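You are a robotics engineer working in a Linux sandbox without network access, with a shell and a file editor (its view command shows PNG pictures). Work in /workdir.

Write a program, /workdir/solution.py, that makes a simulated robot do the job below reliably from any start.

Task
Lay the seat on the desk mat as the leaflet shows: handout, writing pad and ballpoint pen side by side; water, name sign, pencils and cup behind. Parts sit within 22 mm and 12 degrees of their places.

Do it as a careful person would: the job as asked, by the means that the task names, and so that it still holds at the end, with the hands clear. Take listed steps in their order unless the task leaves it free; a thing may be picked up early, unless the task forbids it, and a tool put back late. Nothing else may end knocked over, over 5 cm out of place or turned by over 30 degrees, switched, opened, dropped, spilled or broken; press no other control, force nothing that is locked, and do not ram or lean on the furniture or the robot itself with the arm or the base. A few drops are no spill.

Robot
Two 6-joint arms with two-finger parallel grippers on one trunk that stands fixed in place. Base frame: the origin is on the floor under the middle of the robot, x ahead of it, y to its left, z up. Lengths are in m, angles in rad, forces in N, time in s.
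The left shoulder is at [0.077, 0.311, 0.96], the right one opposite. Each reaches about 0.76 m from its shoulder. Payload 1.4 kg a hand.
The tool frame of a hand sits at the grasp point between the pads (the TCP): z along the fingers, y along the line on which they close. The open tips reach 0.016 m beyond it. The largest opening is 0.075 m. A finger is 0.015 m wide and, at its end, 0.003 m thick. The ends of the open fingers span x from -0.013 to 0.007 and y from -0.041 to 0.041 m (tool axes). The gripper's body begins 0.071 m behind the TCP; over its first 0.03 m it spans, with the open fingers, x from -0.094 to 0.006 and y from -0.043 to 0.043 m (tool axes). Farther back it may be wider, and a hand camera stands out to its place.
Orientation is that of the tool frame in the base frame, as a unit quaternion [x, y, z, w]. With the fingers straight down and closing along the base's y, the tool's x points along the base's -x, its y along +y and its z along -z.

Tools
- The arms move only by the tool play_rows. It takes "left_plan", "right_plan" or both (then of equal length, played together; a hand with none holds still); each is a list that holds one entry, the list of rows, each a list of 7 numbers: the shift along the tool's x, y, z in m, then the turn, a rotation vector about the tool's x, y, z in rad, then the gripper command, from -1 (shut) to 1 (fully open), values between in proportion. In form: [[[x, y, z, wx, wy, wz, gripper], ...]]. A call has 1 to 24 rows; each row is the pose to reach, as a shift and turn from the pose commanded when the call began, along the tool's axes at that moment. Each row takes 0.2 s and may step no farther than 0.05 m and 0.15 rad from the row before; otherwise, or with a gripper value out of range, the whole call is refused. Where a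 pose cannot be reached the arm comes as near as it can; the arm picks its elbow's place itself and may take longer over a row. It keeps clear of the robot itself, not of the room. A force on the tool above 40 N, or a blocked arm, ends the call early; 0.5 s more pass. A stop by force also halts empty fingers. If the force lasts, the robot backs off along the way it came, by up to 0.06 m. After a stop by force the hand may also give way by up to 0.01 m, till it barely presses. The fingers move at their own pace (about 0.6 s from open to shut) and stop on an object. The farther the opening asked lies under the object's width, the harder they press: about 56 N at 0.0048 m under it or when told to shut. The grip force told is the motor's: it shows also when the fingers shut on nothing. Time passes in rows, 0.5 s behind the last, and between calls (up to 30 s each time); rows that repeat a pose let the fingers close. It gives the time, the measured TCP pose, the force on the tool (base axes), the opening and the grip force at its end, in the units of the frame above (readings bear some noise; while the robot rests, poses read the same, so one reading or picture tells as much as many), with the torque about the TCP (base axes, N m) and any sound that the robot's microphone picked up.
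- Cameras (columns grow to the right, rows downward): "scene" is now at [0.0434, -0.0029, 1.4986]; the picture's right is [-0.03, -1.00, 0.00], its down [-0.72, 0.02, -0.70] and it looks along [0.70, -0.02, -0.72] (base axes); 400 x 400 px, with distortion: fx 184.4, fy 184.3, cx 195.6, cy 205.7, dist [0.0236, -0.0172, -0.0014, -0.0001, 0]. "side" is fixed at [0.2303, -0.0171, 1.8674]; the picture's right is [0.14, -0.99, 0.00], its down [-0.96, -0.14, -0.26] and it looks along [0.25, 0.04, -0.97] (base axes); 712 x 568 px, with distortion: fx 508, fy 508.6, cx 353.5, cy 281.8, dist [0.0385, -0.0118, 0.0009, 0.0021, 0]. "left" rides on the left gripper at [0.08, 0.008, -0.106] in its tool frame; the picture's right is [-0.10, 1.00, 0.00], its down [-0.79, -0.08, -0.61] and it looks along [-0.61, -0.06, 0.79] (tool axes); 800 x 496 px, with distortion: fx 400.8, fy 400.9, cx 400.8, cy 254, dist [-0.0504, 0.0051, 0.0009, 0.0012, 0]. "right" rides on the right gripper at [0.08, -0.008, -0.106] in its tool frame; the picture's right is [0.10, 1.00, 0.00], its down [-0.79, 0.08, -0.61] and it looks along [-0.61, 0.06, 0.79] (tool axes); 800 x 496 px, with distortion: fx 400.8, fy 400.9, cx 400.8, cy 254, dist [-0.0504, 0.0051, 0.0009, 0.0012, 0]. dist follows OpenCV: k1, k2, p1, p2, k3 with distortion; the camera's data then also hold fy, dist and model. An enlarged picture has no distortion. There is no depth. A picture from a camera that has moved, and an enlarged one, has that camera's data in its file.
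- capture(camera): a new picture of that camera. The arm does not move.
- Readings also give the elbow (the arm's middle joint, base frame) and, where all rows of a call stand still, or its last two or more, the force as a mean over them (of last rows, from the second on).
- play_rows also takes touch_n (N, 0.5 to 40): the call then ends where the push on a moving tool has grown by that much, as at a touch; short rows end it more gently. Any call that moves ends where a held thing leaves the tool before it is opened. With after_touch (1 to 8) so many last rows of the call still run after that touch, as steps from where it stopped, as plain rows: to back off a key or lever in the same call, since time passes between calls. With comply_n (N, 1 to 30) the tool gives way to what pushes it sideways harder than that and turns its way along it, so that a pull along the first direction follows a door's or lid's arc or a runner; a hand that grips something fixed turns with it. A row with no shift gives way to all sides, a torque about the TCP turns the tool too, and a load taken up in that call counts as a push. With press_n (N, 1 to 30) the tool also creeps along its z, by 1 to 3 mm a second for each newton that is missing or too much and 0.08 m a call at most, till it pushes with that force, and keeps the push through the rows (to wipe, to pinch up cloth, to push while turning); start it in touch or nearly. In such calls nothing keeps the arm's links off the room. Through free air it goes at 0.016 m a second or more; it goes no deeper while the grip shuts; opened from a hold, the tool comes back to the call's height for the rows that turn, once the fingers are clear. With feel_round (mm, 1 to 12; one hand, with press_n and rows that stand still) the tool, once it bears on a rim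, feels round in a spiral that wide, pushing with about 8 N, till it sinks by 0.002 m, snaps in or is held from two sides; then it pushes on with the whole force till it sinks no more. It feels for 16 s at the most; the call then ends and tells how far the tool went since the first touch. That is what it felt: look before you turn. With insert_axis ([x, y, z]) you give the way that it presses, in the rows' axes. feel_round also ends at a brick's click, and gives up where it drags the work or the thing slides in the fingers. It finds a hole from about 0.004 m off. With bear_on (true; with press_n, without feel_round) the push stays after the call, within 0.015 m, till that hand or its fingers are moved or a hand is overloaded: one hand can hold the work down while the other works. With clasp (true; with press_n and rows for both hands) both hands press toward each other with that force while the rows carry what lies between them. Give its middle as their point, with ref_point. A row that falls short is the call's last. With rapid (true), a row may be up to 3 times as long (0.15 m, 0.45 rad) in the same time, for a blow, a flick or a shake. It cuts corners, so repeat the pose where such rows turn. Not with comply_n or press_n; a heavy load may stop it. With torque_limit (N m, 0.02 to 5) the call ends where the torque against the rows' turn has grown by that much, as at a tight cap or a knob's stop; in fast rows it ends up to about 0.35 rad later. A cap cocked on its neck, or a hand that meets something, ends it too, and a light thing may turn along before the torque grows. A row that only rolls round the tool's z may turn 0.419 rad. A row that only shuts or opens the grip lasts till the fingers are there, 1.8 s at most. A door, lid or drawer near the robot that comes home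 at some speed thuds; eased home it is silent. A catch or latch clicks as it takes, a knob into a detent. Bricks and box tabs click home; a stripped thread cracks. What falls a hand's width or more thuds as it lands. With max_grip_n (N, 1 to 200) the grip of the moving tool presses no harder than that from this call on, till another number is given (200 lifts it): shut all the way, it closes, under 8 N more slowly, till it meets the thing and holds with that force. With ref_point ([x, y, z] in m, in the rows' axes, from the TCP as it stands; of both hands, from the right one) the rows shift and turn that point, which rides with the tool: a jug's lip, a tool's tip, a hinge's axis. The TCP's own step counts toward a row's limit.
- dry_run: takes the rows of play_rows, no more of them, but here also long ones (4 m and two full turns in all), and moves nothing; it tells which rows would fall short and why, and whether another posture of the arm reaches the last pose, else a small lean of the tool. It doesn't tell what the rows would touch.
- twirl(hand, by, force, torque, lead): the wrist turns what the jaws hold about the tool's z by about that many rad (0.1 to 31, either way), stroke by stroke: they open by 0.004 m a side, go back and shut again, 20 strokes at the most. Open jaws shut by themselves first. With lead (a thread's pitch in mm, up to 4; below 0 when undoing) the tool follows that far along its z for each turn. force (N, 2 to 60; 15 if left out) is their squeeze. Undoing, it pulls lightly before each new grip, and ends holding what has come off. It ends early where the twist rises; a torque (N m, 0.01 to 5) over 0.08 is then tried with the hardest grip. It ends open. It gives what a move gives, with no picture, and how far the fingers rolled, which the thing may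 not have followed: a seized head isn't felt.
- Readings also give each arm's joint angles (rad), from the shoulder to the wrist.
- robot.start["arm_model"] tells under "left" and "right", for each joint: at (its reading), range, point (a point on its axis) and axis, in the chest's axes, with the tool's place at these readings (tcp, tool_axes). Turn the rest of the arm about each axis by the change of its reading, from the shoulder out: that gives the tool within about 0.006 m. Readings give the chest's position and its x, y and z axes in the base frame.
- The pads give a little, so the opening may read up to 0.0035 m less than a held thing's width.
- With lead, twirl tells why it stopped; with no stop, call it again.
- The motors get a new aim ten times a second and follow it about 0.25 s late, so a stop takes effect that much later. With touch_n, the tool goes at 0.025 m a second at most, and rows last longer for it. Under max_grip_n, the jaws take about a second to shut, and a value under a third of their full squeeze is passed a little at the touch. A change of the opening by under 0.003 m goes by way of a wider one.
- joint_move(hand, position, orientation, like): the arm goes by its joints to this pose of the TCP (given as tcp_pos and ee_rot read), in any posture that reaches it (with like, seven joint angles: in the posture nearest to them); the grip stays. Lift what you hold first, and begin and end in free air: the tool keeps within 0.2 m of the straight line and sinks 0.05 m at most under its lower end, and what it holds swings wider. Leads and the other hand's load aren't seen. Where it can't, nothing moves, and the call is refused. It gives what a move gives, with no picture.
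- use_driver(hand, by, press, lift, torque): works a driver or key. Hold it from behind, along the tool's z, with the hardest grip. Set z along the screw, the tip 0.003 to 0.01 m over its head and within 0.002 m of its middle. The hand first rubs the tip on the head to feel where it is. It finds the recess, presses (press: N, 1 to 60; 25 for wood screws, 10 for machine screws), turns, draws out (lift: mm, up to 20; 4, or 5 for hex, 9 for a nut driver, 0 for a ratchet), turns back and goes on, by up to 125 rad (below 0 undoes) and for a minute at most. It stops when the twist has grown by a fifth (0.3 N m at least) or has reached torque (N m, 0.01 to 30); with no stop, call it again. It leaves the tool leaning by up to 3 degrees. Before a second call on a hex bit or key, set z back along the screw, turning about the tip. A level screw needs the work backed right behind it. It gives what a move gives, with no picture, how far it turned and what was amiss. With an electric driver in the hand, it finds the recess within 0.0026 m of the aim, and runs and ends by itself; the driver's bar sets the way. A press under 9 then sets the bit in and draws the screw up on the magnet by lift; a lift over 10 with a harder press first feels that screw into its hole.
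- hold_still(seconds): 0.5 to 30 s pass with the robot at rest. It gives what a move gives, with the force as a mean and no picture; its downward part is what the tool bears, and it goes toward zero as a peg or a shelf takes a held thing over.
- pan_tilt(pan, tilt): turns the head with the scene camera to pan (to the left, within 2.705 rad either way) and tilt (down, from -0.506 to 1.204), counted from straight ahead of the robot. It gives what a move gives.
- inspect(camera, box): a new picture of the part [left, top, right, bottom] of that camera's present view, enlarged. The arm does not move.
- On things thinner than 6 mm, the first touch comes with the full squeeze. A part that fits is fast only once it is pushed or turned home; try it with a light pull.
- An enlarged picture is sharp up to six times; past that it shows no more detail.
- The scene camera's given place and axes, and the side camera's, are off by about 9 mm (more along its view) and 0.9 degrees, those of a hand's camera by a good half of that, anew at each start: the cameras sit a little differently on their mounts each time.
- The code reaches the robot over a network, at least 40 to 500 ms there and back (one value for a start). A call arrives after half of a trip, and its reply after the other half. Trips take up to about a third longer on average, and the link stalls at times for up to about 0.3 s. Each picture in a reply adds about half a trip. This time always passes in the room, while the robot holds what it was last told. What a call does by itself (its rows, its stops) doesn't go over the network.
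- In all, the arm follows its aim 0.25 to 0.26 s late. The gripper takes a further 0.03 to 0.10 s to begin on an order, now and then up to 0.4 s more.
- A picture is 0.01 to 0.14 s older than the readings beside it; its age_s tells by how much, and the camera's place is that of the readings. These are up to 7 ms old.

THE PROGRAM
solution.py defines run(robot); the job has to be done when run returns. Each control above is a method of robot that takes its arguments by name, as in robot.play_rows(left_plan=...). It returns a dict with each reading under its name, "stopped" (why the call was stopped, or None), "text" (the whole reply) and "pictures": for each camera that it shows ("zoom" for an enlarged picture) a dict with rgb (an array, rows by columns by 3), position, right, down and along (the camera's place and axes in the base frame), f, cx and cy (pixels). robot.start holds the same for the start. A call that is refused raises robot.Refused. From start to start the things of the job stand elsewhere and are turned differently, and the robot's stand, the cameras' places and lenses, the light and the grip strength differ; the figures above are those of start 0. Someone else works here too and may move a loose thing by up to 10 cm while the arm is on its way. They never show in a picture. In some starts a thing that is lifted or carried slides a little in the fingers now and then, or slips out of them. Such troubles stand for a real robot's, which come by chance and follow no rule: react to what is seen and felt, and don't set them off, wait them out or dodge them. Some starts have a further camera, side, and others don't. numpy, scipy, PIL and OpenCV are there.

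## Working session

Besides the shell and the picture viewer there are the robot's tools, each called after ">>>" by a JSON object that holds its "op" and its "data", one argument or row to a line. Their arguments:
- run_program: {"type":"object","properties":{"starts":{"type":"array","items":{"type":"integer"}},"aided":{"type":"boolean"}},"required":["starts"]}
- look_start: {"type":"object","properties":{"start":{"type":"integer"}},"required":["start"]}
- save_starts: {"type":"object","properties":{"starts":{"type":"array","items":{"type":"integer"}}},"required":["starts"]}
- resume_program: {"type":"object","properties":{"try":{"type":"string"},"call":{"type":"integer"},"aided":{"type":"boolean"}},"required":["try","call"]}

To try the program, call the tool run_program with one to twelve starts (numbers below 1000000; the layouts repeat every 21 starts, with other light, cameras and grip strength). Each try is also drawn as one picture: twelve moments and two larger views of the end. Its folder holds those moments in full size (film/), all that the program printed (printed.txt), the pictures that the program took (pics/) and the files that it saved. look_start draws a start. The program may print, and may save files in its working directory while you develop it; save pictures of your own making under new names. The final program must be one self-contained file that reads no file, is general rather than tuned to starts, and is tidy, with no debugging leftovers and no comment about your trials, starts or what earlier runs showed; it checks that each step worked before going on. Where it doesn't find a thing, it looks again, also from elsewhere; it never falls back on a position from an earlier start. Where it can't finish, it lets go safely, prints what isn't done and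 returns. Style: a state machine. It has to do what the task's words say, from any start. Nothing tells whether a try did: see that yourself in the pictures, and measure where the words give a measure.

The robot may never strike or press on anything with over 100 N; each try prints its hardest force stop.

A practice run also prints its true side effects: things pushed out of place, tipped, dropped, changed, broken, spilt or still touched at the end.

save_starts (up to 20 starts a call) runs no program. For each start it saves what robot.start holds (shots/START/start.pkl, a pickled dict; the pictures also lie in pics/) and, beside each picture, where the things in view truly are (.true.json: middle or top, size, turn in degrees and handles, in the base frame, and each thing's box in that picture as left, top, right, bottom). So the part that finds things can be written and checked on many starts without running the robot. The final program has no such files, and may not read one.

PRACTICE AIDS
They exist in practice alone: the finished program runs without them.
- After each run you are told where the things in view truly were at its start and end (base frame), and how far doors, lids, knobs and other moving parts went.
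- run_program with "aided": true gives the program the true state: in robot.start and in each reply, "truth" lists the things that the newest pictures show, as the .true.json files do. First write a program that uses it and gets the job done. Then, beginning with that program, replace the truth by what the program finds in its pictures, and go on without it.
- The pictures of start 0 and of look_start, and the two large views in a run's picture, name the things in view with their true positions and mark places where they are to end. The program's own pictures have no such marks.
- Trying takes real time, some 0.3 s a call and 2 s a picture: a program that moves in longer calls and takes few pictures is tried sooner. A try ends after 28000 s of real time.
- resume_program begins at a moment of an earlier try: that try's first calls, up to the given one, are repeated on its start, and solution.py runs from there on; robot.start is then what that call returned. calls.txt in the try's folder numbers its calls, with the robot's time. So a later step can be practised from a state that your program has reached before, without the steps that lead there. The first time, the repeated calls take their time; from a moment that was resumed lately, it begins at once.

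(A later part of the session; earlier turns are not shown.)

View /workdir/pics/a.png

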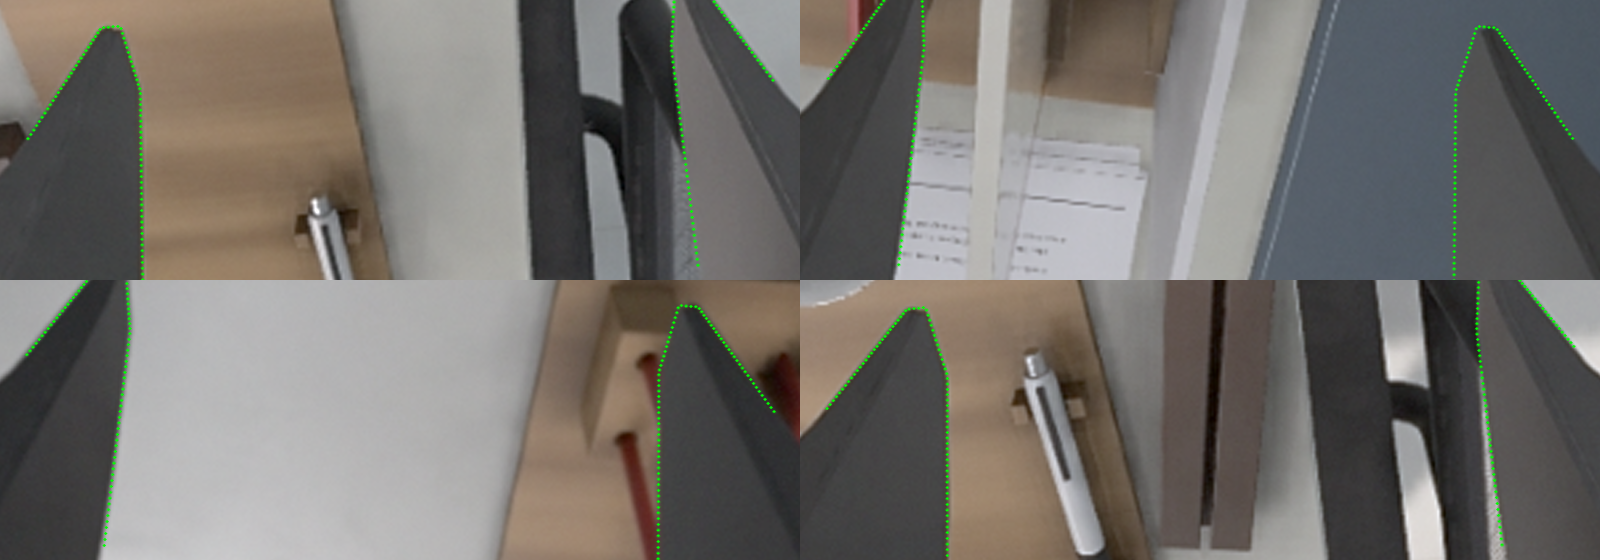

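```bash
cd /workdir && ls -la . src dev runs && cat src/10_base.py
```

```text
.:
total 48
drwxr-xr-x  8 agent agent 4096 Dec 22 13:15 .
drwxr-xr-x 22 root  root  4096 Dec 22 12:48 ..
drwxr-xr-x  2 agent agent 4096 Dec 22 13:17 dev
drwxr-xr-x  2 agent agent 4096 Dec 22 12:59 pics
drwxr-xr-x 13 agent agent 4096 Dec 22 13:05 runs
drwxr-xr-x 22 agent agent 4096 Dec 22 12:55 shots
-rw-r--r--  1 agent agent 5685 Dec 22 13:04 solution.py
drwxr-xr-x  2 agent agent 4096 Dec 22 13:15 src
drwxr-xr-x  3 agent agent 4096 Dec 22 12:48 start0
-rw-r--r--  1 agent agent  444 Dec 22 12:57 survey.py

dev:
total 228
drwxr-xr-x 2 agent agent   4096 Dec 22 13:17 .
drwxr-xr-x 8 agent agent   4096 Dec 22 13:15 ..
-rw-r--r-- 1 agent agent   3415 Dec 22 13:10 c1.py
-rw-r--r-- 1 agent agent   1678 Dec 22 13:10 c2.py
-rw-r--r-- 1 agent agent 142551 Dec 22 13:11 cal.pkl
-rw-r--r-- 1 agent agent   1141 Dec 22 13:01 e1.py
-rw-r--r-- 1 agent agent   2128 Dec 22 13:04 e2.py
-rw-r--r-- 1 agent agent   3551 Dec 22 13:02 k0.py
-rw-r--r-- 1 agent agent   1505 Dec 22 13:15 lib.py
-rw-r--r-- 1 agent agent  22627 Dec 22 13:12 pr.pkl
-rw-r--r-- 1 agent agent   1308 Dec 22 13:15 t1.py
-rw-r--r-- 1 agent agent   1629 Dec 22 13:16 t2.py
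-rw-r--r-- 1 agent agent   1428 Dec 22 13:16 t3.py
-rw-r--r-- 1 agent agent    606 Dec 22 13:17 t4.py
-rw-r--r-- 1 agent agent   2003 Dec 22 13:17 t5.py
-rw-r--r-- 1 agent agent   1027 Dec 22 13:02 v1.py
-rw-r--r-- 1 agent agent    714 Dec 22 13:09 v2.py
-rw-r--r-- 1 agent agent   1492 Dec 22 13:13 v3.py

runs:
total 52
drwxr-xr-x 13 agent agent 4096 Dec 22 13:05 .
drwxr-xr-x  8 agent agent 4096 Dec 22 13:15 ..
drwxr-xr-x  3 agent agent 4096 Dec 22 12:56 002_start1
drwxr-xr-x  4 agent agent 4096 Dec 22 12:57 003_start0
drwxr-xr-x  4 agent agent 4096 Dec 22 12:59 004_start0
drwxr-xr-x  4 agent agent 4096 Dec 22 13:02 005_start0
drwxr-xr-x  4 agent agent 4096 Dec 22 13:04 006_start1009
drwxr-xr-x  4 agent agent 4096 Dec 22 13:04 006_start112
drwxr-xr-x  4 agent agent 4096 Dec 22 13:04 006_start16
drwxr-xr-x  4 agent agent 4096 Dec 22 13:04 006_start4
drwxr-xr-x  4 agent agent 4096 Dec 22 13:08 007_start1010
drwxr-xr-x  4 agent agent 4096 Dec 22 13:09 007_start112
drwxr-xr-x  4 agent agent 4096 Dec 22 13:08 007_start4

src:
total 40
drwxr-xr-x 2 agent agent  4096 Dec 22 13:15 .
drwxr-xr-x 8 agent agent  4096 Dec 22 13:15 ..
-rw-r--r-- 1 agent agent  5019 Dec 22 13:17 10_base.py
-rw-r--r-- 1 agent agent  5766 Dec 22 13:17 20_shapes.py
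-rw-r--r-- 1 agent agent 13774 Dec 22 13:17 30_vision.py
"""Lay a conference seat on the desk mat, in the order of the leaflet.

The world frame is the mat's: origin on the table under its middle, x away from
the robot, y to the left, z up. Lengths are in metres unless they are scaled by MM.
"""
import copy
import itertools
from dataclasses import dataclass

import cv2
import numpy as np
from scipy.ndimage import maximum_filter1d, uniform_filter1d
from scipy.optimize import least_squares
from scipy.spatial import ConvexHull
from scipy.spatial.transform import Rotation

MM = 0.001
DEG = np.pi / 180
UP = np.array([0.0, 0.0, 1.0])


# ---------------------------------------------------------------- rigid geometry

def pose(position=(0, 0, 0), rotation=np.eye(3)):
    position, rotation = np.asarray(position, float), np.asarray(rotation, float)
    T = np.zeros(np.broadcast_shapes(position.shape[:-1], rotation.shape[:-2]) + (4, 4))
    T[..., :3, :3], T[..., :3, 3], T[..., 3, 3] = rotation, position, 1
    return T


def turn(axis, angle):
    """Rotation(s) about the axis 'x', 'y' or 'z', as poses."""
    k = "xyz".index(axis)
    i, j = (k + 1) % 3, (k + 2) % 3
    T = np.zeros(np.shape(angle) + (4, 4))
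    T[..., k, k] = T[..., 3, 3] = 1
    T[..., i, i] = T[..., j, j] = np.cos(angle)
    T[..., j, i] = np.sin(angle)
    T[..., i, j] = -T[..., j, i]
    return T


def inv(T):
    R = np.swapaxes(T[..., :3, :3], -1, -2)
    return pose(-(R @ T[..., :3, 3:])[..., 0], R)


def from_twist(twist):
    twist = np.array(twist, float)
    return pose(twist[..., :3], Rotation.from_rotvec(twist[..., 3:]).as_matrix())


def to_twist(T):
    return np.concatenate([T[..., :3, 3], Rotation.from_matrix(T[..., :3, :3]).as_rotvec()], -1)


def carry(T, points):
    """Points (n, 3) or one point, moved by the pose(s) T."""
    points = np.asarray(points, float)
    if points.ndim == 1:
        return T[..., :3, :3] @ points + T[..., :3, 3]
    return points @ np.swapaxes(T[..., :3, :3], -1, -2) + T[..., None, :3, 3]


def norm(v):
    return np.sqrt(np.sum(np.square(v), axis=-1))


def unit(v):
    return v / np.maximum(norm(v), 1e-12)[..., None]


def raised(T, height):
    return pose(np.multiply.outer(height, UP)) @ T


def yaw_of(T, axis=0):
    return np.arctan2(T[..., 1, axis], T[..., 0, axis])


def apart(A, B):
    """Distance and angle between poses."""
    twist = to_twist(inv(A) @ B)
    return norm(twist[..., :3]), norm(twist[..., 3:])


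def between(A, B, fractions):
    return A @ from_twist(np.multiply.outer(fractions, to_twist(inv(A) @ B)))


def grid(*axes):
    return np.stack(np.meshgrid(*axes, indexing="ij"), -1).reshape(-1, len(axes))


class Solid:
    """A convex body, given by its corners."""

    def __init__(self, corners, colour=None, planes=None):
        self.corners, self.colour = np.asarray(corners, float), colour
        if planes is None:
            planes = np.unique(ConvexHull(self.corners).equations.round(6), axis=0)
        self.planes = planes
        self.low, self.high = self.corners.min(0), self.corners.max(0)

    def at(self, T, grown=0.0):
        return Solid(carry(T, self.corners), self.colour, self.planes @ inv(T) - [0, 0, 0, grown])

    def distance(self, points):
        return (points @ self.planes[:, :3].T + self.planes[:, 3]).max(-1)

    def hides(self, points, eye):
        """Whether the body lies between each point and the eye."""
        here = points @ self.planes[:, :3].T + self.planes[:, 3] + 0.15 * MM
        there = self.planes[:, :3] @ eye + self.planes[:, 3]
        with np.errstate(divide="ignore", invalid="ignore"):
            cross = here / (here - there)
        enter = np.where(here > there, cross, 0).max(1, initial=0)
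        leave = np.where(here < there, cross, 1).min(1, initial=1)
        return enter < leave


def box(x, y, z, colour=None):
    return Solid(grid(x, y, z) * MM, colour)


def ring(radius, z, sides=32):
    angles = np.arange(sides) * 2 * np.pi / sides
    radius = radius * 2 / (1 + np.cos(np.pi / sides))
    return np.stack([radius * np.cos(angles), radius * np.sin(angles), np.full(sides, z)], 1) * MM


def turned(profile, colour=None, sides=32):
    """The convex body of revolution about z through the (radius, z) pairs."""
    return Solid(np.vstack([ring(r, z, sides) for r, z in profile]), colour)


def clearance(centres, radii, solids, limit=0.03):
    """Least distance, up to the limit, from each set of balls (..., n, 3) to the solids."""
    flat = centres.reshape(-1, 3)
    radii = np.broadcast_to(radii, centres.shape[:-1]).ravel()
    gap = np.full(len(flat), limit)
    low, high = flat.T - radii - limit, flat.T + radii + limit
    for solid in solids:
        near = np.flatnonzero((low[2] < solid.high[2]) & (low[1] < solid.high[1]) & (high[1] > solid.low[1]))
        near = near[(low[0, near] < solid.high[0]) & (high[0, near] > solid.low[0])]
        if len(near):
            gap[near] = np.minimum(gap[near], solid.distance(flat[near]) - radii[near])
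    return gap.reshape(centres.shape[:-1]).min(-1)
```

```bash
cd /workdir && cat src/20_shapes.py && cat src/30_vision.py
```

```text
# ---------------------------------------------------------------- what the things look like

# Ranges of brightness, red over green and blue over green: logarithms, relative to the table.
COLOURS = {
    "any": [(-9, 9), (-9, 9), (-9, 9)],
    "mat": [(-2.4, -0.35), (-0.35, 0.03), (0.0, 0.4)],
    "walnut": [(-2.2, -0.3), (0.08, 0.4), (-0.14, 0.1)],
    "oak": [(-1.3, 0.0), (0.17, 0.5), (-0.6, -0.2)],
    "red": [(-1.7, -0.2), (0.55, 1.8), (-0.4, 0.25)],
    "blue": [(-1.7, 0.1), (-1.3, -0.3), (0.2, 0.75)],
    "water": [(-0.7, 0.5), (-0.32, -0.04), (0.04, 0.3)],
    "white": [(-0.7, 0.7), (-0.06, 0.12), (-0.1, 0.18)],
    "black": [(-2.6, -0.7), (-0.1, 0.1), (-0.1, 0.16)],
}
COLOUR_NAMES = list(COLOURS)
COLOUR_RANGES = np.array(list(COLOURS.values()), np.float32)


class Shape:
    """A thing's look (coloured convex skins, round holes) and its bulk (solids).

    Edge points carry the normals of their two faces, so that any view can tell
    which of them are outline and which are visible creases.
    """

    def __init__(self, skins, solids=None, holes=(), spacing=4 * MM, creases=True):
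        self.skins, self.solids = skins, solids or skins
        corners = np.vstack([skin.corners for skin in skins])
        self.middle = (corners.min(0) + corners.max(0)) / 2
        self.radius = norm(corners - self.middle).max()
        edges, spots = [], []
        for skin in skins:
            hull = ConvexHull(skin.corners)
            colour = COLOUR_NAMES.index(skin.colour or "any")
            edges += [(*edge, colour) for edge in self._edge_points(hull, spacing, creases)]
            spots += [(*spot, colour) for spot in self._face_points(hull, 1.5 * spacing)]
        for x, radius, z in holes:
            for point in ring(radius, z, 16):
                edges.append((point + [x * MM, 0, 0], unit(np.cross(UP, point)), UP, UP, True, 0))
        self.edge, self.tangent, self.face_a, self.face_b, self.sharp, self.edge_colour = map(np.array, zip(*edges))
        self.spot, self.spot_normal, self.spot_colour = map(np.array, zip(*spots))

    @staticmethod
    def _edge_points(hull, spacing, creases):
        rng = np.random.default_rng(0)
        for face, neighbours in enumerate(hull.neighbors):
            for corner, other in enumerate(neighbours):
                a, b = hull.equations[[face, other], :3]
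                if other > face and a @ b < 0.9999:
                    start, end = hull.points[np.delete(hull.simplices[face], corner)]
                    count = int(norm(end - start) / spacing + rng.random())
                    for t in (np.arange(count) + 0.5) / max(count, 1):
                        yield start + t * (end - start), unit(end - start), a, b, creases and a @ b < 0.6

    @staticmethod
    def _face_points(hull, spacing):
        corners = hull.points[hull.simplices]
        areas = np.cumsum(norm(np.cross(corners[:, 1] - corners[:, 0], corners[:, 2] - corners[:, 0])) / 2)
        faces = np.searchsorted(areas, np.arange(0, areas[-1], spacing ** 2))
        for face, weights in zip(faces, np.random.default_rng(0).dirichlet([1, 1, 1], len(faces))):
            yield weights @ corners[face], hull.equations[face, :3]


MAT = Shape([box((-165, 165), (-210, 210), (0, 3), "mat")], spacing=6 * MM, creases=False)
BOARD = Shape([box((-165, 165), (-60, 60), (0, 5), "oak")], spacing=6 * MM, creases=False)
BOARD.solids = BOARD.skins + [box((x - 5, x + 5), (27, 55), (5, 17)) for x in (35, 125)]
SORTER_SLOTS = {"handout": 80, "pad": 35, "plate": -10}
SORTER_HOLES = [(-92, -70), (-56, -70)]
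SORTER = Shape([box((-110, 110), (-100, 100), (0, 8), "oak"), box((-107, -41), (-83, -57), (8, 43), "oak")],
               spacing=5 * MM)
SORTER.solids = SORTER.skins + [box((-75, 75), (y - 11, y + 11), (8, 43)) for y in SORTER_SLOTS.values()]
HANDOUT = Shape([box((-105, 105), (-74, 74), (0, 4), "white")], spacing=6 * MM)
PAD = Shape([box((-105, 90), (-74, 74), (0, 6), "white"), box((90, 105), (-74, 74), (0, 6), "red")],
            [box((-105, 105), (-74, 74), (0, 6))], spacing=6 * MM)
PEN = Shape([turned([(3, 0), (3, 9)], "any", 16), turned([(5.5, 9), (5.5, 92)], "white", 16),
             turned([(6, 92), (6, 125)], "black", 16), turned([(4.6, 125), (0.8, 141)], "any", 16)],
            [turned([(5.6, 0), (5.6, 125), (1, 141)], sides=8)], spacing=3 * MM)
FOOT = Shape([box((-60, 60), y, (0, 22), "walnut") for y in ((-18, -2.5), (2.5, 18))],
             [box((-60, 60), (-18, 18), (0, 22))])
PLATE = Shape([box((-80, 80), (-1.5, 1.5), (0, 80), "red")])
BOTTLE = Shape([turned([(22, 0), (25, 4), (25, 46)], "water"), turned([(25.4, 46), (25.4, 59)], "blue"),
                turned([(25.4, 59), (25.4, 70)], "white"), turned([(25.4, 70), (25.4, 82)], "blue"),
                turned([(25, 82), (25, 92), (20, 107), (12.5, 117)], "water"),
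                turned([(14.5, 120), (14.5, 133.5)], "white")],
               [turned([(25.4, 0), (25.4, 94), (14, 117)], sides=16), turned([(14.5, 117), (14.5, 134)], sides=12)])
BLOCK = Shape([box((-28, 28), (-15, 15), (0, 34), "walnut")], holes=[(-14, 5.3, 34), (14, 5.3, 34)], spacing=3 * MM)
PENCIL = Shape([turned([(3.6, 0), (3.6, 130)], "red", 16), turned([(3.6, 130), (0.4, 146)], "any", 16)],
               [turned([(3.6, 0), (3.6, 130), (0.4, 146)], sides=8)], spacing=3 * MM)
HOLDER = Shape([turned([(28.5, 0), (33, 36)], "blue"),
                Solid([(x * MM, y * MM, z * MM) for y in (-4, 4) for x, z in
                       ((30, 7), (33, 33), (52, 33), (59, 29), (62, 21), (59, 12), (51, 7))], "blue")],
               holes=[(0, 30, 36)])
CUP = Shape([turned([(23.5, 0), (28.8, 40)], "white"), turned([(28.8, 40), (30.7, 55)], "red"),
             turned([(30.7, 55), (33.5, 76)], "white")], [turned([(23.5, 0), (33.5, 76)])])


# ---------------------------------------------------------------- fitting shapes to pictures

TABLE_GREY = 150.0
BLACK_LEVEL = 12.0


def colour_match(pixels, colours):
    """How well (0 to 1) pixels of a View lie within the ranges of these colour numbers."""
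    red, green, blue = np.moveaxis(pixels, -1, 0)
    ranges = COLOUR_RANGES[colours]
    miss = 0
    for k, (value, soft) in enumerate((((red + green + blue) / 3, 0.25), (red - green, 0.07), (blue - green, 0.07))):
        miss = np.maximum(miss, np.maximum(ranges[..., k, 0] - value, value - ranges[..., k, 1]) / soft)
    return np.nan_to_num(np.clip(1 - miss, 0, 1))


class View:
    """A picture with its camera's pose in the world; pixels are logarithms of the colour over the table's."""

    def __init__(self, picture, camera, table_colour=TABLE_GREY, blockers=()):
        balanced = picture["rgb"] * np.float32(TABLE_GREY / table_colour)
        self.image = np.log((balanced + BLACK_LEVEL) / (TABLE_GREY + BLACK_LEVEL)).astype(np.float32)
        self.camera, self.blockers = camera, list(blockers)
        self.focal = np.array([picture["f"], picture.get("fy", picture["f"])])
        self.centre = np.array([picture["cx"], picture["cy"]]) - 0.5
        self.dist = np.array(picture.get("dist", np.zeros(5)), float)
        self.size = np.array(self.image.shape[1::-1])

    @property
    def eye(self):
        return self.camera[:3, 3]

    def project(self, points):
        local = (points - self.eye) @ self.camera[:3, :3]
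        depth = np.maximum(local[..., 2], 1e-3)
        x, y = local[..., 0] / depth, local[..., 1] / depth
        if self.dist.any():
            k1, k2, p1, p2, k3 = self.dist
            x, y = np.clip(x, -4, 4), np.clip(y, -4, 4)
            r = np.minimum(x * x + y * y, 2.5)
            scale = 1 + r * (k1 + r * (k2 + r * k3))
            x, y = (x * scale + 2 * p1 * x * y + p2 * (r + 2 * x * x),
                    y * scale + 2 * p2 * x * y + p1 * (r + 2 * y * y))
        return np.stack([x, y], -1) * self.focal + self.centre

    def on_level(self, pixels, height):
        """Where the rays through the pixels meet the level plane at this height."""
        flat = ((pixels - self.centre) / self.focal).reshape(-1, 1, 2)
        flat = cv2.undistortPoints(flat, np.eye(3), self.dist)[:, 0]
        rays = np.c_[flat, np.ones(len(flat))] @ self.camera[:3, :3].T
        return self.eye + rays * ((height - self.eye[2]) / np.minimum(rays[:, 2:], -1e-6))

    def sample(self, pixels):
        """Colours at pixels (..., 2); NaN outside the picture."""
        flat = pixels.reshape(-1, 2).astype(np.float32)
        rows = np.pad(flat, ((0, 1024 - len(flat) % 1024), (0, 0))).reshape(-1, 1024, 2)
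        values = cv2.remap(self.image, rows, None, cv2.INTER_LINEAR, borderValue=(np.nan,) * 3)
        return values.reshape(-1, 3)[:len(flat)].reshape(pixels.shape[:-1] + (3,))

    def sees(self, points, solids=()):
        pixels = self.project(points)
        seen = np.all((pixels > 3) & (pixels < self.size - 4), axis=1)
        for solid in itertools.chain(self.blockers, solids):
            seen[seen] = ~solid.hides(points[seen], self.eye)
        return seen


class Outline:
    """The edge points of a shape that a view shows, and the picture's edges across them."""

    def __init__(self, shape, T, view, others):
        to_eye = carry(inv(T), view.eye) - shape.edge
        front_a, front_b = (np.sum(to_eye * face, 1) > 0 for face in (shape.face_a, shape.face_b))
        chosen = np.flatnonzero((front_a != front_b) | (front_a & shape.sharp))
        for skin in shape.skins:
            chosen = chosen[~skin.hides(shape.edge[chosen], carry(inv(T), view.eye))]
        self.possible = len(chosen)
        chosen = chosen[view.sees(carry(T, shape.edge[chosen]), others)]
        self.view, self.local = view, shape.edge[chosen]
        self.rim = (front_a != front_b)[chosen]
        self.colour = np.where(self.rim, shape.edge_colour[chosen], 0)
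        self.points = carry(T, self.local)
        self.pixels = view.project(self.points)
        self.scale = view.focal[0] / np.maximum((self.points - view.eye) @ view.camera[:3, 2], 0.02)
        self.along = unit(view.project(carry(T, self.local + 1e-4 * shape.tangent[chosen])) - self.pixels)
        outward = view.project(carry(T, self.local + 1e-4 * (shape.face_a + shape.face_b)[chosen])) - self.pixels
        normal = self.along[:, ::-1] * [1, -1]
        self.normal = normal * np.where(np.sum(normal * outward, 1) < 0, -1, 1)[:, None]

    def strength(self, reach):
        """Edge strength at the offsets -reach..reach (pixels), less where the colour inside is wrong."""
        steps = np.arange(-reach - 3, reach + 4)
        lines = self.pixels[:, None] + self.normal[:, None] * steps[:, None]
        profile = sum(self.view.sample(lines + side * self.along[:, None]) for side in (-1.5, 0, 1.5)) / 3
        change = np.nan_to_num(norm(profile[:, 4:-2] - profile[:, 2:-4]))
        match = colour_match(profile, self.colour[:, None])
        inside = np.maximum(match[:, :-6], match[:, 1:-5])
        lasting = np.nan_to_num(norm(profile[:, 6:] - profile[:, :-6]))
        return np.minimum(change, 0.2 * change + lasting), 0.3 + inside * (0.7 - 0.3 * match[:, 6:])

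    def slopes(self, frame):
        """Pixels that each point moves across its edge for a twist of the shape in this frame."""
        moved = carry(frame @ from_twist(1e-5 * np.eye(6)) @ inv(frame), self.points)
        return np.sum((self.view.project(moved) - self.pixels) * self.normal, -1).T / 1e-5

    def nearest_edges(self, width):
        """Offset (pixels) and contrast of the likeliest edge near each point."""
        width = np.maximum(width * self.scale, 1.5)
        reach = int(min(2 * width.max(), 30)) + 1
        change, fitting = self.strength(reach)
        before, peak, after = change[:, :-2], change[:, 1:-1], change[:, 2:]
        steps = np.arange(1 - reach, reach)
        merit = ((peak >= before) & (peak > after)) * peak / (peak + 0.3) * fitting[:, 1:-1]
        best = np.argmax(merit * np.exp(-0.5 * (steps / width[:, None]) ** 2), 1)
        at = np.arange(len(best)), best
        fine = 0.5 * (before[at] - after[at]) / np.minimum(before[at] - 2 * peak[at] + after[at], -1e-6)
        return steps[best] + np.clip(fine, -0.5, 0.5), np.where(merit[at] > 0, peak[at] * fitting[:, 1:-1][at], 0)


@dataclass
class Fit:
    pose: np.ndarray
    edges: float = 0.0      # share of the visible outline that lies on an edge of the picture
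    colour: float = 0.0     # share of the visible surface that has the right colour
    seen: float = 0.0       # share of the edges that nothing hides
    information: np.ndarray = None

    @property
    def quality(self):
        return self.edges * self.colour * min(1.0, self.seen / 0.25)


def best_twist(outlines, frame, search):
    """The twist, on a grid within +-search, that lays the outlines on the most edges."""
    counts = np.where(search > 0, {1: 81, 2: 41, 3: 21}.get(np.count_nonzero(search), 11), 1)
    twists = grid(*[np.linspace(-half, half, count) for half, count in zip(search, counts)])
    score = 0
    for outline in outlines:
        slopes = outline.slopes(frame)
        travel = np.abs(slopes) * search
        reach = int(min(travel.sum(1).max(), 150)) + 2
        change, fitting = outline.strength(reach)
        merit = change ** 2 / (change ** 2 + 0.15 ** 2) * fitting * np.where(outline.rim, 1, 0.5)[:, None]
        blur = 2 * int(np.median(travel.max(1)) / counts.max() + 0.5) + 1
        merit = uniform_filter1d(maximum_filter1d(merit, blur, axis=1), blur + 2, axis=1)
        merit[:, [0, -1]] = 0
        some = np.arange(0, len(merit), len(merit) // 300 + 1)
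        offsets = np.clip(np.rint(twists @ slopes[some].T).astype(int) + reach, 0, 2 * reach)
        score = score + merit[some, offsets].mean(1)
    return twists[np.argmax(score - 0.01 * norm(twists / np.maximum(search, 1e-9)) ** 2)]


def surface_match(shape, T, views, others):
    """How well the visible surface has its colours, each colour counting alike."""
    matches, colours = [], []
    for view in views:
        eye = carry(inv(T), view.eye)
        facing = np.flatnonzero(np.sum(unit(eye - shape.spot) * shape.spot_normal, 1) > 0.2)
        facing = facing[view.sees(carry(T, shape.spot[facing]), [skin.at(T) for skin in shape.skins] + others)]
        colours.append(shape.spot_colour[facing])
        matches.append(colour_match(view.sample(view.project(carry(T, shape.spot[facing]))), colours[-1]))
    matches, colours = np.concatenate(matches), np.concatenate(colours)
    shares = [matches[colours == c].mean() for c in set(colours) if c and np.sum(colours == c) > 2]
    return float(np.mean(shares)) if shares else 0.7


def fit_shape(shape, T, views, others, frame, search, sigma):
    """Fit a shape near pose T to the views' edges.

    search and sigma are twists in the given frame: how far to look, and how far the pose may give afterwards.
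    """
    search, sigma = np.asarray(search, float), np.asarray(sigma, float)
    given = np.zeros(6)
    for width in ([None] if search.any() else []) + [2 * MM, 1.2 * MM, 0.7 * MM, 0.5 * MM]:
        outlines = [Outline(shape, T, view, others) for view in views]
        seen = max(len(outline.points) / max(outline.possible, 1) for outline in outlines)
        outlines = [outline for outline in outlines if outline.rim.sum() >= 8]
        if not outlines:
            return Fit(T)
        if width is None:
            step = best_twist(outlines, frame, search)
        else:
            slopes = np.vstack([outline.slopes(frame) for outline in outlines])
            offset, contrast = np.hstack([outline.nearest_edges(width) for outline in outlines])
            scale = np.hstack([outline.scale for outline in outlines])
            step = np.zeros(6)
            for _ in range(5):
                miss = (offset - slopes @ step) / np.maximum(0.6 * width * scale, 0.6)
                weight = contrast ** 2 / (contrast ** 2 + 0.12 ** 2) / (1 + miss ** 2) ** 2
                information = slopes.T * weight @ slopes
                step = np.linalg.solve(information + np.diag(sigma ** -2.0),
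                                       slopes.T @ (weight * offset) - given / sigma ** 2)
            given += step
        T = frame @ from_twist(step) @ inv(frame) @ T
        frame = frame @ from_twist(step)
    on_edge = (np.abs(offset - slopes @ step) < np.maximum(0.8 * MM * scale, 1.2)) * np.clip(contrast / 0.08, 0, 1)
    edges = on_edge[np.hstack([outline.rim for outline in outlines])].mean()
    return Fit(T, float(edges), surface_match(shape, T, views, others), seen, information)


def mat_border(offset):
    """Points all round the mat, this far outside its edge."""
    half = MAT.skins[0].high
    t = np.linspace(-0.95, 0.95, 24)
    sides = [np.c_[np.full(24, s * (half[0] + offset)), t * half[1]] for s in (-1, 1)]
    sides += [np.c_[t * half[0], np.full(24, s * (half[1] + offset))] for s in (-1, 1)]
    return np.c_[np.vstack(sides), np.full(96, half[2])]


def likeliest_mat(view, poses, offset):
    """The one of the poses at which the picture is dark inside the mat's edge and light outside."""
    inside, outside = (view.sample(view.project(carry(poses, mat_border(side * offset)))).mean(-1) for side in (-1, 1))
    return poses[np.argmax(np.nan_to_num(np.clip(outside - inside, -0.2, 0.6)).sum(1))]


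def locate_camera(view, others, slack):
    """Correct the view's camera pose, which may be turned by up to slack, on the mat's edges."""
    plain = copy.copy(view)     # without the mat's thin light seam, which would pass for its edge
    opened = cv2.morphologyEx(np.nan_to_num(view.image, nan=9), cv2.MORPH_OPEN, np.ones((5, 5), np.uint8))
    plain.image = opened + 0 * view.image
    guess = np.eye(4)
    if slack > 2 * DEG:
        angles = np.arange(-slack, slack, 1.1 * DEG)
        twists = grid([0], [0], [0], angles, angles, angles)
        guess = likeliest_mat(view, view.camera @ from_twist(twists) @ inv(view.camera), 14 * MM)
    for search in ([0, 0, 0.012, 0.02, 0.02, 0.02], np.zeros(6)):
        fit = fit_shape(MAT, guess, [plain], others, view.camera, search, [0.008] * 3 + [0.02] * 3)
        guess = fit.pose
    view.camera = inv(fit.pose) @ view.camera
    return fit


def table_colour(picture, camera):
    """The table's red, green and blue round the mat."""
    view = View(picture, camera)
    samples = view.sample(view.project(mat_border(15 * MM)))
    samples = samples[np.isfinite(samples[:, 0])]
    samples = samples[samples.mean(1) >= np.percentile(samples.mean(1), 30)]
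    return np.exp(np.median(samples, 0)) * (TABLE_GREY + BLACK_LEVEL) - BLACK_LEVEL


def stated_camera(picture):
    axes = np.stack([picture["right"], picture["down"], picture["along"]], 1)
    return pose(picture["position"], Rotation.from_matrix(axes).as_matrix())


def stitch(tiles):
    """One picture from enlarged pictures of the same camera."""
    focal = tiles[0]["f"]
    boxes = np.array([(np.array([0, 0, *tile["rgb"].shape[1::-1]]) - [tile["cx"], tile["cy"]] * 2) * focal / tile["f"]
                      for tile in tiles])
    corner = boxes[:, :2].min(0)
    width, height = np.ceil(boxes[:, 2:].max(0) - corner).astype(int)
    whole = np.full((height, width, 3), np.nan, np.float32)
    for tile, place in zip(tiles, boxes):
        scale = focal / tile["f"]
        warp = np.c_[scale * np.eye(2), place[:2] - corner + (scale - 1) / 2]
        part = cv2.warpAffine(tile["rgb"].astype(np.float32), warp, (width, height), borderValue=(np.nan,) * 3)
        np.copyto(whole, part, where=np.isfinite(part))
    return {"rgb": whole, "f": focal, "cx": -corner[0], "cy": -corner[1]}
```

```bash
cd /workdir && cat dev/k0.py dev/e2.py dev/lib.py dev/t2.py
```

```text
import cv2,numpy as np,time,pickle
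from scipy.spatial.transform import Rotation as Rot
SIDE={'left':1,'right':-1}
def Rx(a): c,s=np.cos(a),np.sin(a); return np.array([[1,0,0],[0,c,-s],[0,s,c]])
def Ry(a): c,s=np.cos(a),np.sin(a); return np.array([[c,0,s],[0,1,0],[-s,0,c]])
def Rz(a): c,s=np.cos(a),np.sin(a); return np.array([[c,-s,0],[s,c,0],[0,0,1]])
def pose(p,R=np.eye(3)):
    T=np.eye(4); T[:3,:3]=R; T[:3,3]=p; return T
inv=np.linalg.inv
L0,L1,L2,L3,L4,L5,BEND=.02,.264,.2522,.0739,.1664,.0440,.2401
def fk(h,q):
    s=-SIDE[h]; A=Rz(s*q[0]); p=np.array([.06,.3*SIDE[h],.96])+A@[L0,0,0]
    p=p+A@Ry(q[1])@[0,0,L1]+A@Ry(q[1]+q[2]-BEND)@[0,0,L2]
    R=A@Ry(q[1]+q[2]+q[3]); p=p+R@[0,0,L3]
    R=R@Rx(s*(q[4]-np.pi/2))@Rz(s*q[5])
    return pose(p+R@[L5,0,L4],R)
LO=np.array([-2.583,-1.536,.035,-1.536,.035,-2.059]);HI=np.array([3.019,2.059,3.054,1.536,3.107,2.059])
def ik(h,T):
    s=-SIDE[h]; R=T[:3,:3]; w=T[:3,3]-R@[L5,0,L4]-[.06,.3*SIDE[h],.96]
    psi=np.arctan2(w[1],w[0]); M=Rz(-psi)@R
    a=-np.arcsin(M[1,2]); P=np.arctan2(M[0,2],M[2,2])%(2*np.pi); b=np.arctan2(M[1,0],M[1,1])
    r=np.hypot(w[0],w[1])-L0-L3*np.sin(P); z=w[2]-L3*np.cos(P)
    c=(r*r+z*z-L1*L1-L2*L2)/(2*L1*L2)
    if abs(c)>1: return None
    e=np.arccos(c); q1=np.arctan2(r,z)-np.arctan2(L2*np.sin(e),L1+L2*np.cos(e))
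    q=np.array([s*psi,q1,e+BEND,P-q1-e-BEND,s*a+np.pi/2,s*b])
    return q if np.all(q>LO) and np.all(q<HI) else None
def tool(head,tilt,roll=0):
    return Rz(np.radians(head))@Ry(np.pi-np.radians(tilt))@Rz(np.radians(roll))
def meas(r,h): return pose(r[h+'_tcp_pos'],Rot.from_quat(r[h+'_ee_rot']).as_matrix())
def joints(r,h): return np.delete(np.array(r[h+'_joint angles']),2)
def proj(p,X):
    d=np.array(X)-p['position']; z=d@p['along']
    return np.stack([p['cx']+p['f']*(d@p['right'])/z,p['cy']+p['f']*(d@p['down'])/z],-1)
class Arm:
    def __init__(s,robot,h):
        s.robot,s.h=robot,h; s.r=robot.start; s.cmd=meas(s.r,h); s.g=1
    def sync(s):
        T=meas(s.r,s.h); s.r=s.robot.joint_move(hand=s.h,position=T[:3,3].tolist(),orientation=Rot.from_matrix(T[:3,:3]).as_quat().tolist()); s.cmd=T
    def rows(s,Ts,**kw):
        for i in range(0,len(Ts),24):
            rows=[]
            for T in Ts[i:i+24]:
                D=inv(s.cmd)@T; rows.append([*map(float,D[:3,3]),*map(float,Rot.from_matrix(D[:3,:3]).as_rotvec()),s.g])
            s.r=s.robot.play_rows(**{s.h+'_plan':[rows]},**kw); s.cmd=T
            for k,v in s.r.items():
                if 'reach' in k or (k=='stopped' and v): print('!!',k,v)
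        return s.r
    def line(s,T,step=.03,**kw):
        D=inv(s.cmd)@T; v=Rot.from_matrix(D[:3,:3]).as_rotvec()
        n=int(max(np.linalg.norm(D[:3,3])/step,np.linalg.norm(v)/.12))+1
        return s.rows([s.cmd@pose(D[:3,3]*t,Rot.from_rotvec(v*t).as_matrix()) for t in np.arange(1,n+1)/n],**kw)
    def go(s,T):
        a,b=ik(s.h,s.cmd),ik(s.h,T)
        if b is None: print('no ik'); return None
        for n in range(1,200):
            Ts=[fk(s.h,a+(b-a)*t) for t in np.arange(n+1)/n]
            D=[inv(x)@y for x,y in zip(Ts,Ts[1:])]
            if all(np.linalg.norm(d[:3,3])<.045 and Rot.from_matrix(d[:3,:3]).magnitude()<.14 for d in D): break
        return s.rows(Ts[1:])
    @property
    def T(s): return meas(s.r,s.h)
    @property
    def q(s): return joints(s.r,s.h)
def zoom(robot,cam,p,X,k):
    u=proj(p,X); H,W=p['rgb'].shape[:2]; w,h=W/k/2,H/k/2
    u=np.clip(u,[w,h],[W-w,H-h])
    return robot.inspect(camera=cam,box=[int(u[0]-w),int(u[1]-h),int(u[0]+w),int(u[1]+h)])['pictures']['zoom']
def run(robot):
    rng=np.random.default_rng(int(robot.start['pictures']['left']['f']*10))
    L=Arm(robot,'left'); R=Arm(robot,'right'); L.sync(); R.sync()
    home={h:fk(h,[-1.25,-.1,1.75,1.2,1.571,0]) for h in SIDE}
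    for A in (L,R): A.go(home[A.h])
    robot.pan_tilt(pan=0,tilt=1.05)
    r=robot.capture(camera='scene'); p=r['pictures']['scene']
    out=dict(scene=p,truth=r['truth'],tiles=[],views=[],fingers=[])
    for y in (-66,0):
        for x in range(-165,165,66):
            r=robot.inspect(camera='scene',box=[int(p['cx'])+x+10,int(p['cy'])+y,int(p['cx'])+x+77,int(p['cy'])+y+67])
            out['tiles'].append(r['pictures']['zoom']); out['truth']+=r['truth']
    out['truth']=robot.start['truth']; b=[t for t in out['truth'] if t['name']=='paper sorter'][0]['centre']
    c=np.array([round((b[0]+.052)/.05)*.05+.005,round((b[1]+.315)/.05)*.05+.025,.753]); out['mat']=c
    for A in (L,R):
        for g in (1,-1):
            A.g=g; A.rows([A.cmd]*3)
            out['fingers'].append(dict(h=A.h,T=A.T,gap=A.r[A.h+'_finger_gap'],pic=robot.capture(camera=A.h)['pictures'][A.h]))
        n=0
        while n<NV:
            eye=c+[rng.uniform(-.35,.05),rng.uniform(-.35,.35),rng.uniform(.25,.42)]
            at=c+[rng.uniform(-.05,.05),rng.uniform(-.05,.05),0]; d=at-eye
            head=np.degrees(np.arctan2(d[1],d[0])); tilt=np.degrees(np.arctan2(np.hypot(d[0],d[1]),-d[2]))-38+10
            M=Rot.from_rotvec(d/np.linalg.norm(d)*rng.uniform(-.8,.8)).as_matrix()@tool(head,tilt)
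            T=pose(eye-M@[.08,0,-.106],M); q=ik(A.h,T)
            if q is None or np.min(np.minimum(q-LO,HI-q))<.12 or q[2]<.45 or q[1]<-.7 or q[0]>1.0 or q[0]<-1.2 or T[2,3]<.96: continue
            q0=ik(A.h,A.cmd)
            if min(fk(A.h,q0+(q-q0)*t)[2,3] for t in np.linspace(0,1,10))<.955: continue
            A.go(T); n+=1
            r0=A.r
            A.r=robot.hold_still(seconds=.5)
            out['views'].append(dict(h=A.h,T=A.T,q=A.q,qc=q,q0=q0,qe=joints(r0,A.h),F=A.r[A.h+'_contact_force'],pic=robot.capture(camera=A.h)['pictures'][A.h]))
        A.go(home[A.h])
    pickle.dump(out,open('e2.pkl','wb'))
import glob,json,pickle,sys,time,os
for _f in sorted(glob.glob('/workdir/src/*.py')): exec(compile(open(_f).read(),_f,'exec'))
np.set_printoptions(suppress=True,linewidth=200,precision=2)
def load(f):
    p=json.load(open(f[:-4]+'.json')); p={k:np.array(v) if isinstance(v,list) else v for k,v in p.items()}; p['rgb']=cv2.imread(f)[...,::-1].copy(); return p
def show(view,items,size=400,pad=25):
    O=[Outline(s,T,view,o) for s,T,o in items]; U=np.vstack([o.pixels for o in O]+[view.project(carry(T,s.middle))[None] for s,T,o in items])
    c=(U.min(0)+U.max(0))/2; k=size/((U.max(0)-U.min(0)).max()+2*pad)
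    im=np.nan_to_num(np.exp(view.image)*162-12); im=(np.clip(im/255,0,1)**.7*255).astype('u1')[...,::-1]
    im=cv2.warpAffine(im,np.c_[k*np.eye(2),size/2-k*c],(size,size),flags=cv2.INTER_CUBIC)
    for o in O:
        for u,r in zip(o.pixels,o.rim): cv2.circle(im,tuple((((u-c)*k+size/2)*16).astype(int)),14,(0,255,0) if r else (0,255,255),-1,cv2.LINE_AA,4)
    return im
def sheet(ims,f='pics/a.png',n=4):
    ims=list(ims)+[ims[0]*0]*(-len(ims)%n); cv2.imwrite('/workdir/'+f,np.vstack([np.hstack(ims[i:i+n]) for i in range(0,len(ims),n)]))
def truth(s):
    T={}
    for t in json.load(open(f'/workdir/shots/{s%21}/pics/000_scene.true.json'))['things']:
        n=t['name'].split()[-1]; n={'booklet':'handout','handout':'paper'}.get(n,n); T[n+'2' if n in T else n]=t
    b=T['sorter']['centre']; m=np.array([round((b[0]+.052)/.05)*.05+.005,round((b[1]+.315)/.05)*.05+.025,.75])
    return T,m
from lib import *
def nominal(n,Tr,m):
    t=Tr[n]; y=t['yaw']*DEG
    sh={'pen':PEN,'foot':FOOT,'bottle':BOTTLE,'block':BLOCK,'pencil':PENCIL,'pencil2':PENCIL,'holder':HOLDER,'cup':CUP,'sorter':SORTER,'board':BOARD,'plate':PLATE,'pad':PAD,'handout':HANDOUT}[n]
    R=turn('z',y); c=np.array(t['centre'])-m
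    if n=='pen': R=turn('z',y-90*DEG)@turn('y',90*DEG)
    if n in('sorter','board'): R=turn('z',y+90*DEG); c[2]=sh.middle[2]
    if n in('pad','handout'): R=turn('z',Tr['plate']['yaw']*DEG)@turn('x',-90*DEG)
    if n=='bottle' and t['tilt']>45: R=turn('z',y+90*DEG)@turn('y',90*DEG)
    return sh,pose(c)@R@pose(-sh.middle)
if __name__=='__main__':
  for d,s in (('004_start0',0),('007_start4',4),('007_start112',112),('007_start1010',1010),('006_start16',16),('006_start1009',1009)):
    Tr,m=truth(s); Z=[load(f) for f in sorted(glob.glob(f'runs/{d}/pics/*zoom.png'))]; Z=[z for z in Z if z['rgb'].shape[0]==400]
    cam=pose(-m)@stated_camera(Z[0]); p=stitch(Z); v=View(p,cam,table_colour(p,cam)); f=locate_camera(v,[],3*DEG); f=locate_camera(v,[],0)
    print(s,round(f.edges,2),to_twist(inv(cam)@v.camera)*1e3,np.sqrt(np.diag(np.linalg.inv(f.information)))*1e3)
    o=Outline(MAT,np.eye(4),v,[]); off,c=o.nearest_edges(.001); print('  res',np.percentile(off[o.rim],[10,25,50,75,90]))
    out=''
    for n in ('pen','board','cup','foot','block','holder','sorter','pad','bottle'):
        sh,T=nominal(n,Tr,m); f=fit_shape(sh,T,[v],[],pose(carry(T,sh.middle)),[.012,.012,0,0,0,.05],[.01,.01,1e-5,1e-4,1e-4,.1])
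        out+=f'{n} {((carry(f.pose,sh.middle)-carry(T,sh.middle))*1e3)[:2].round(1)} '
    print('  ',out)
```

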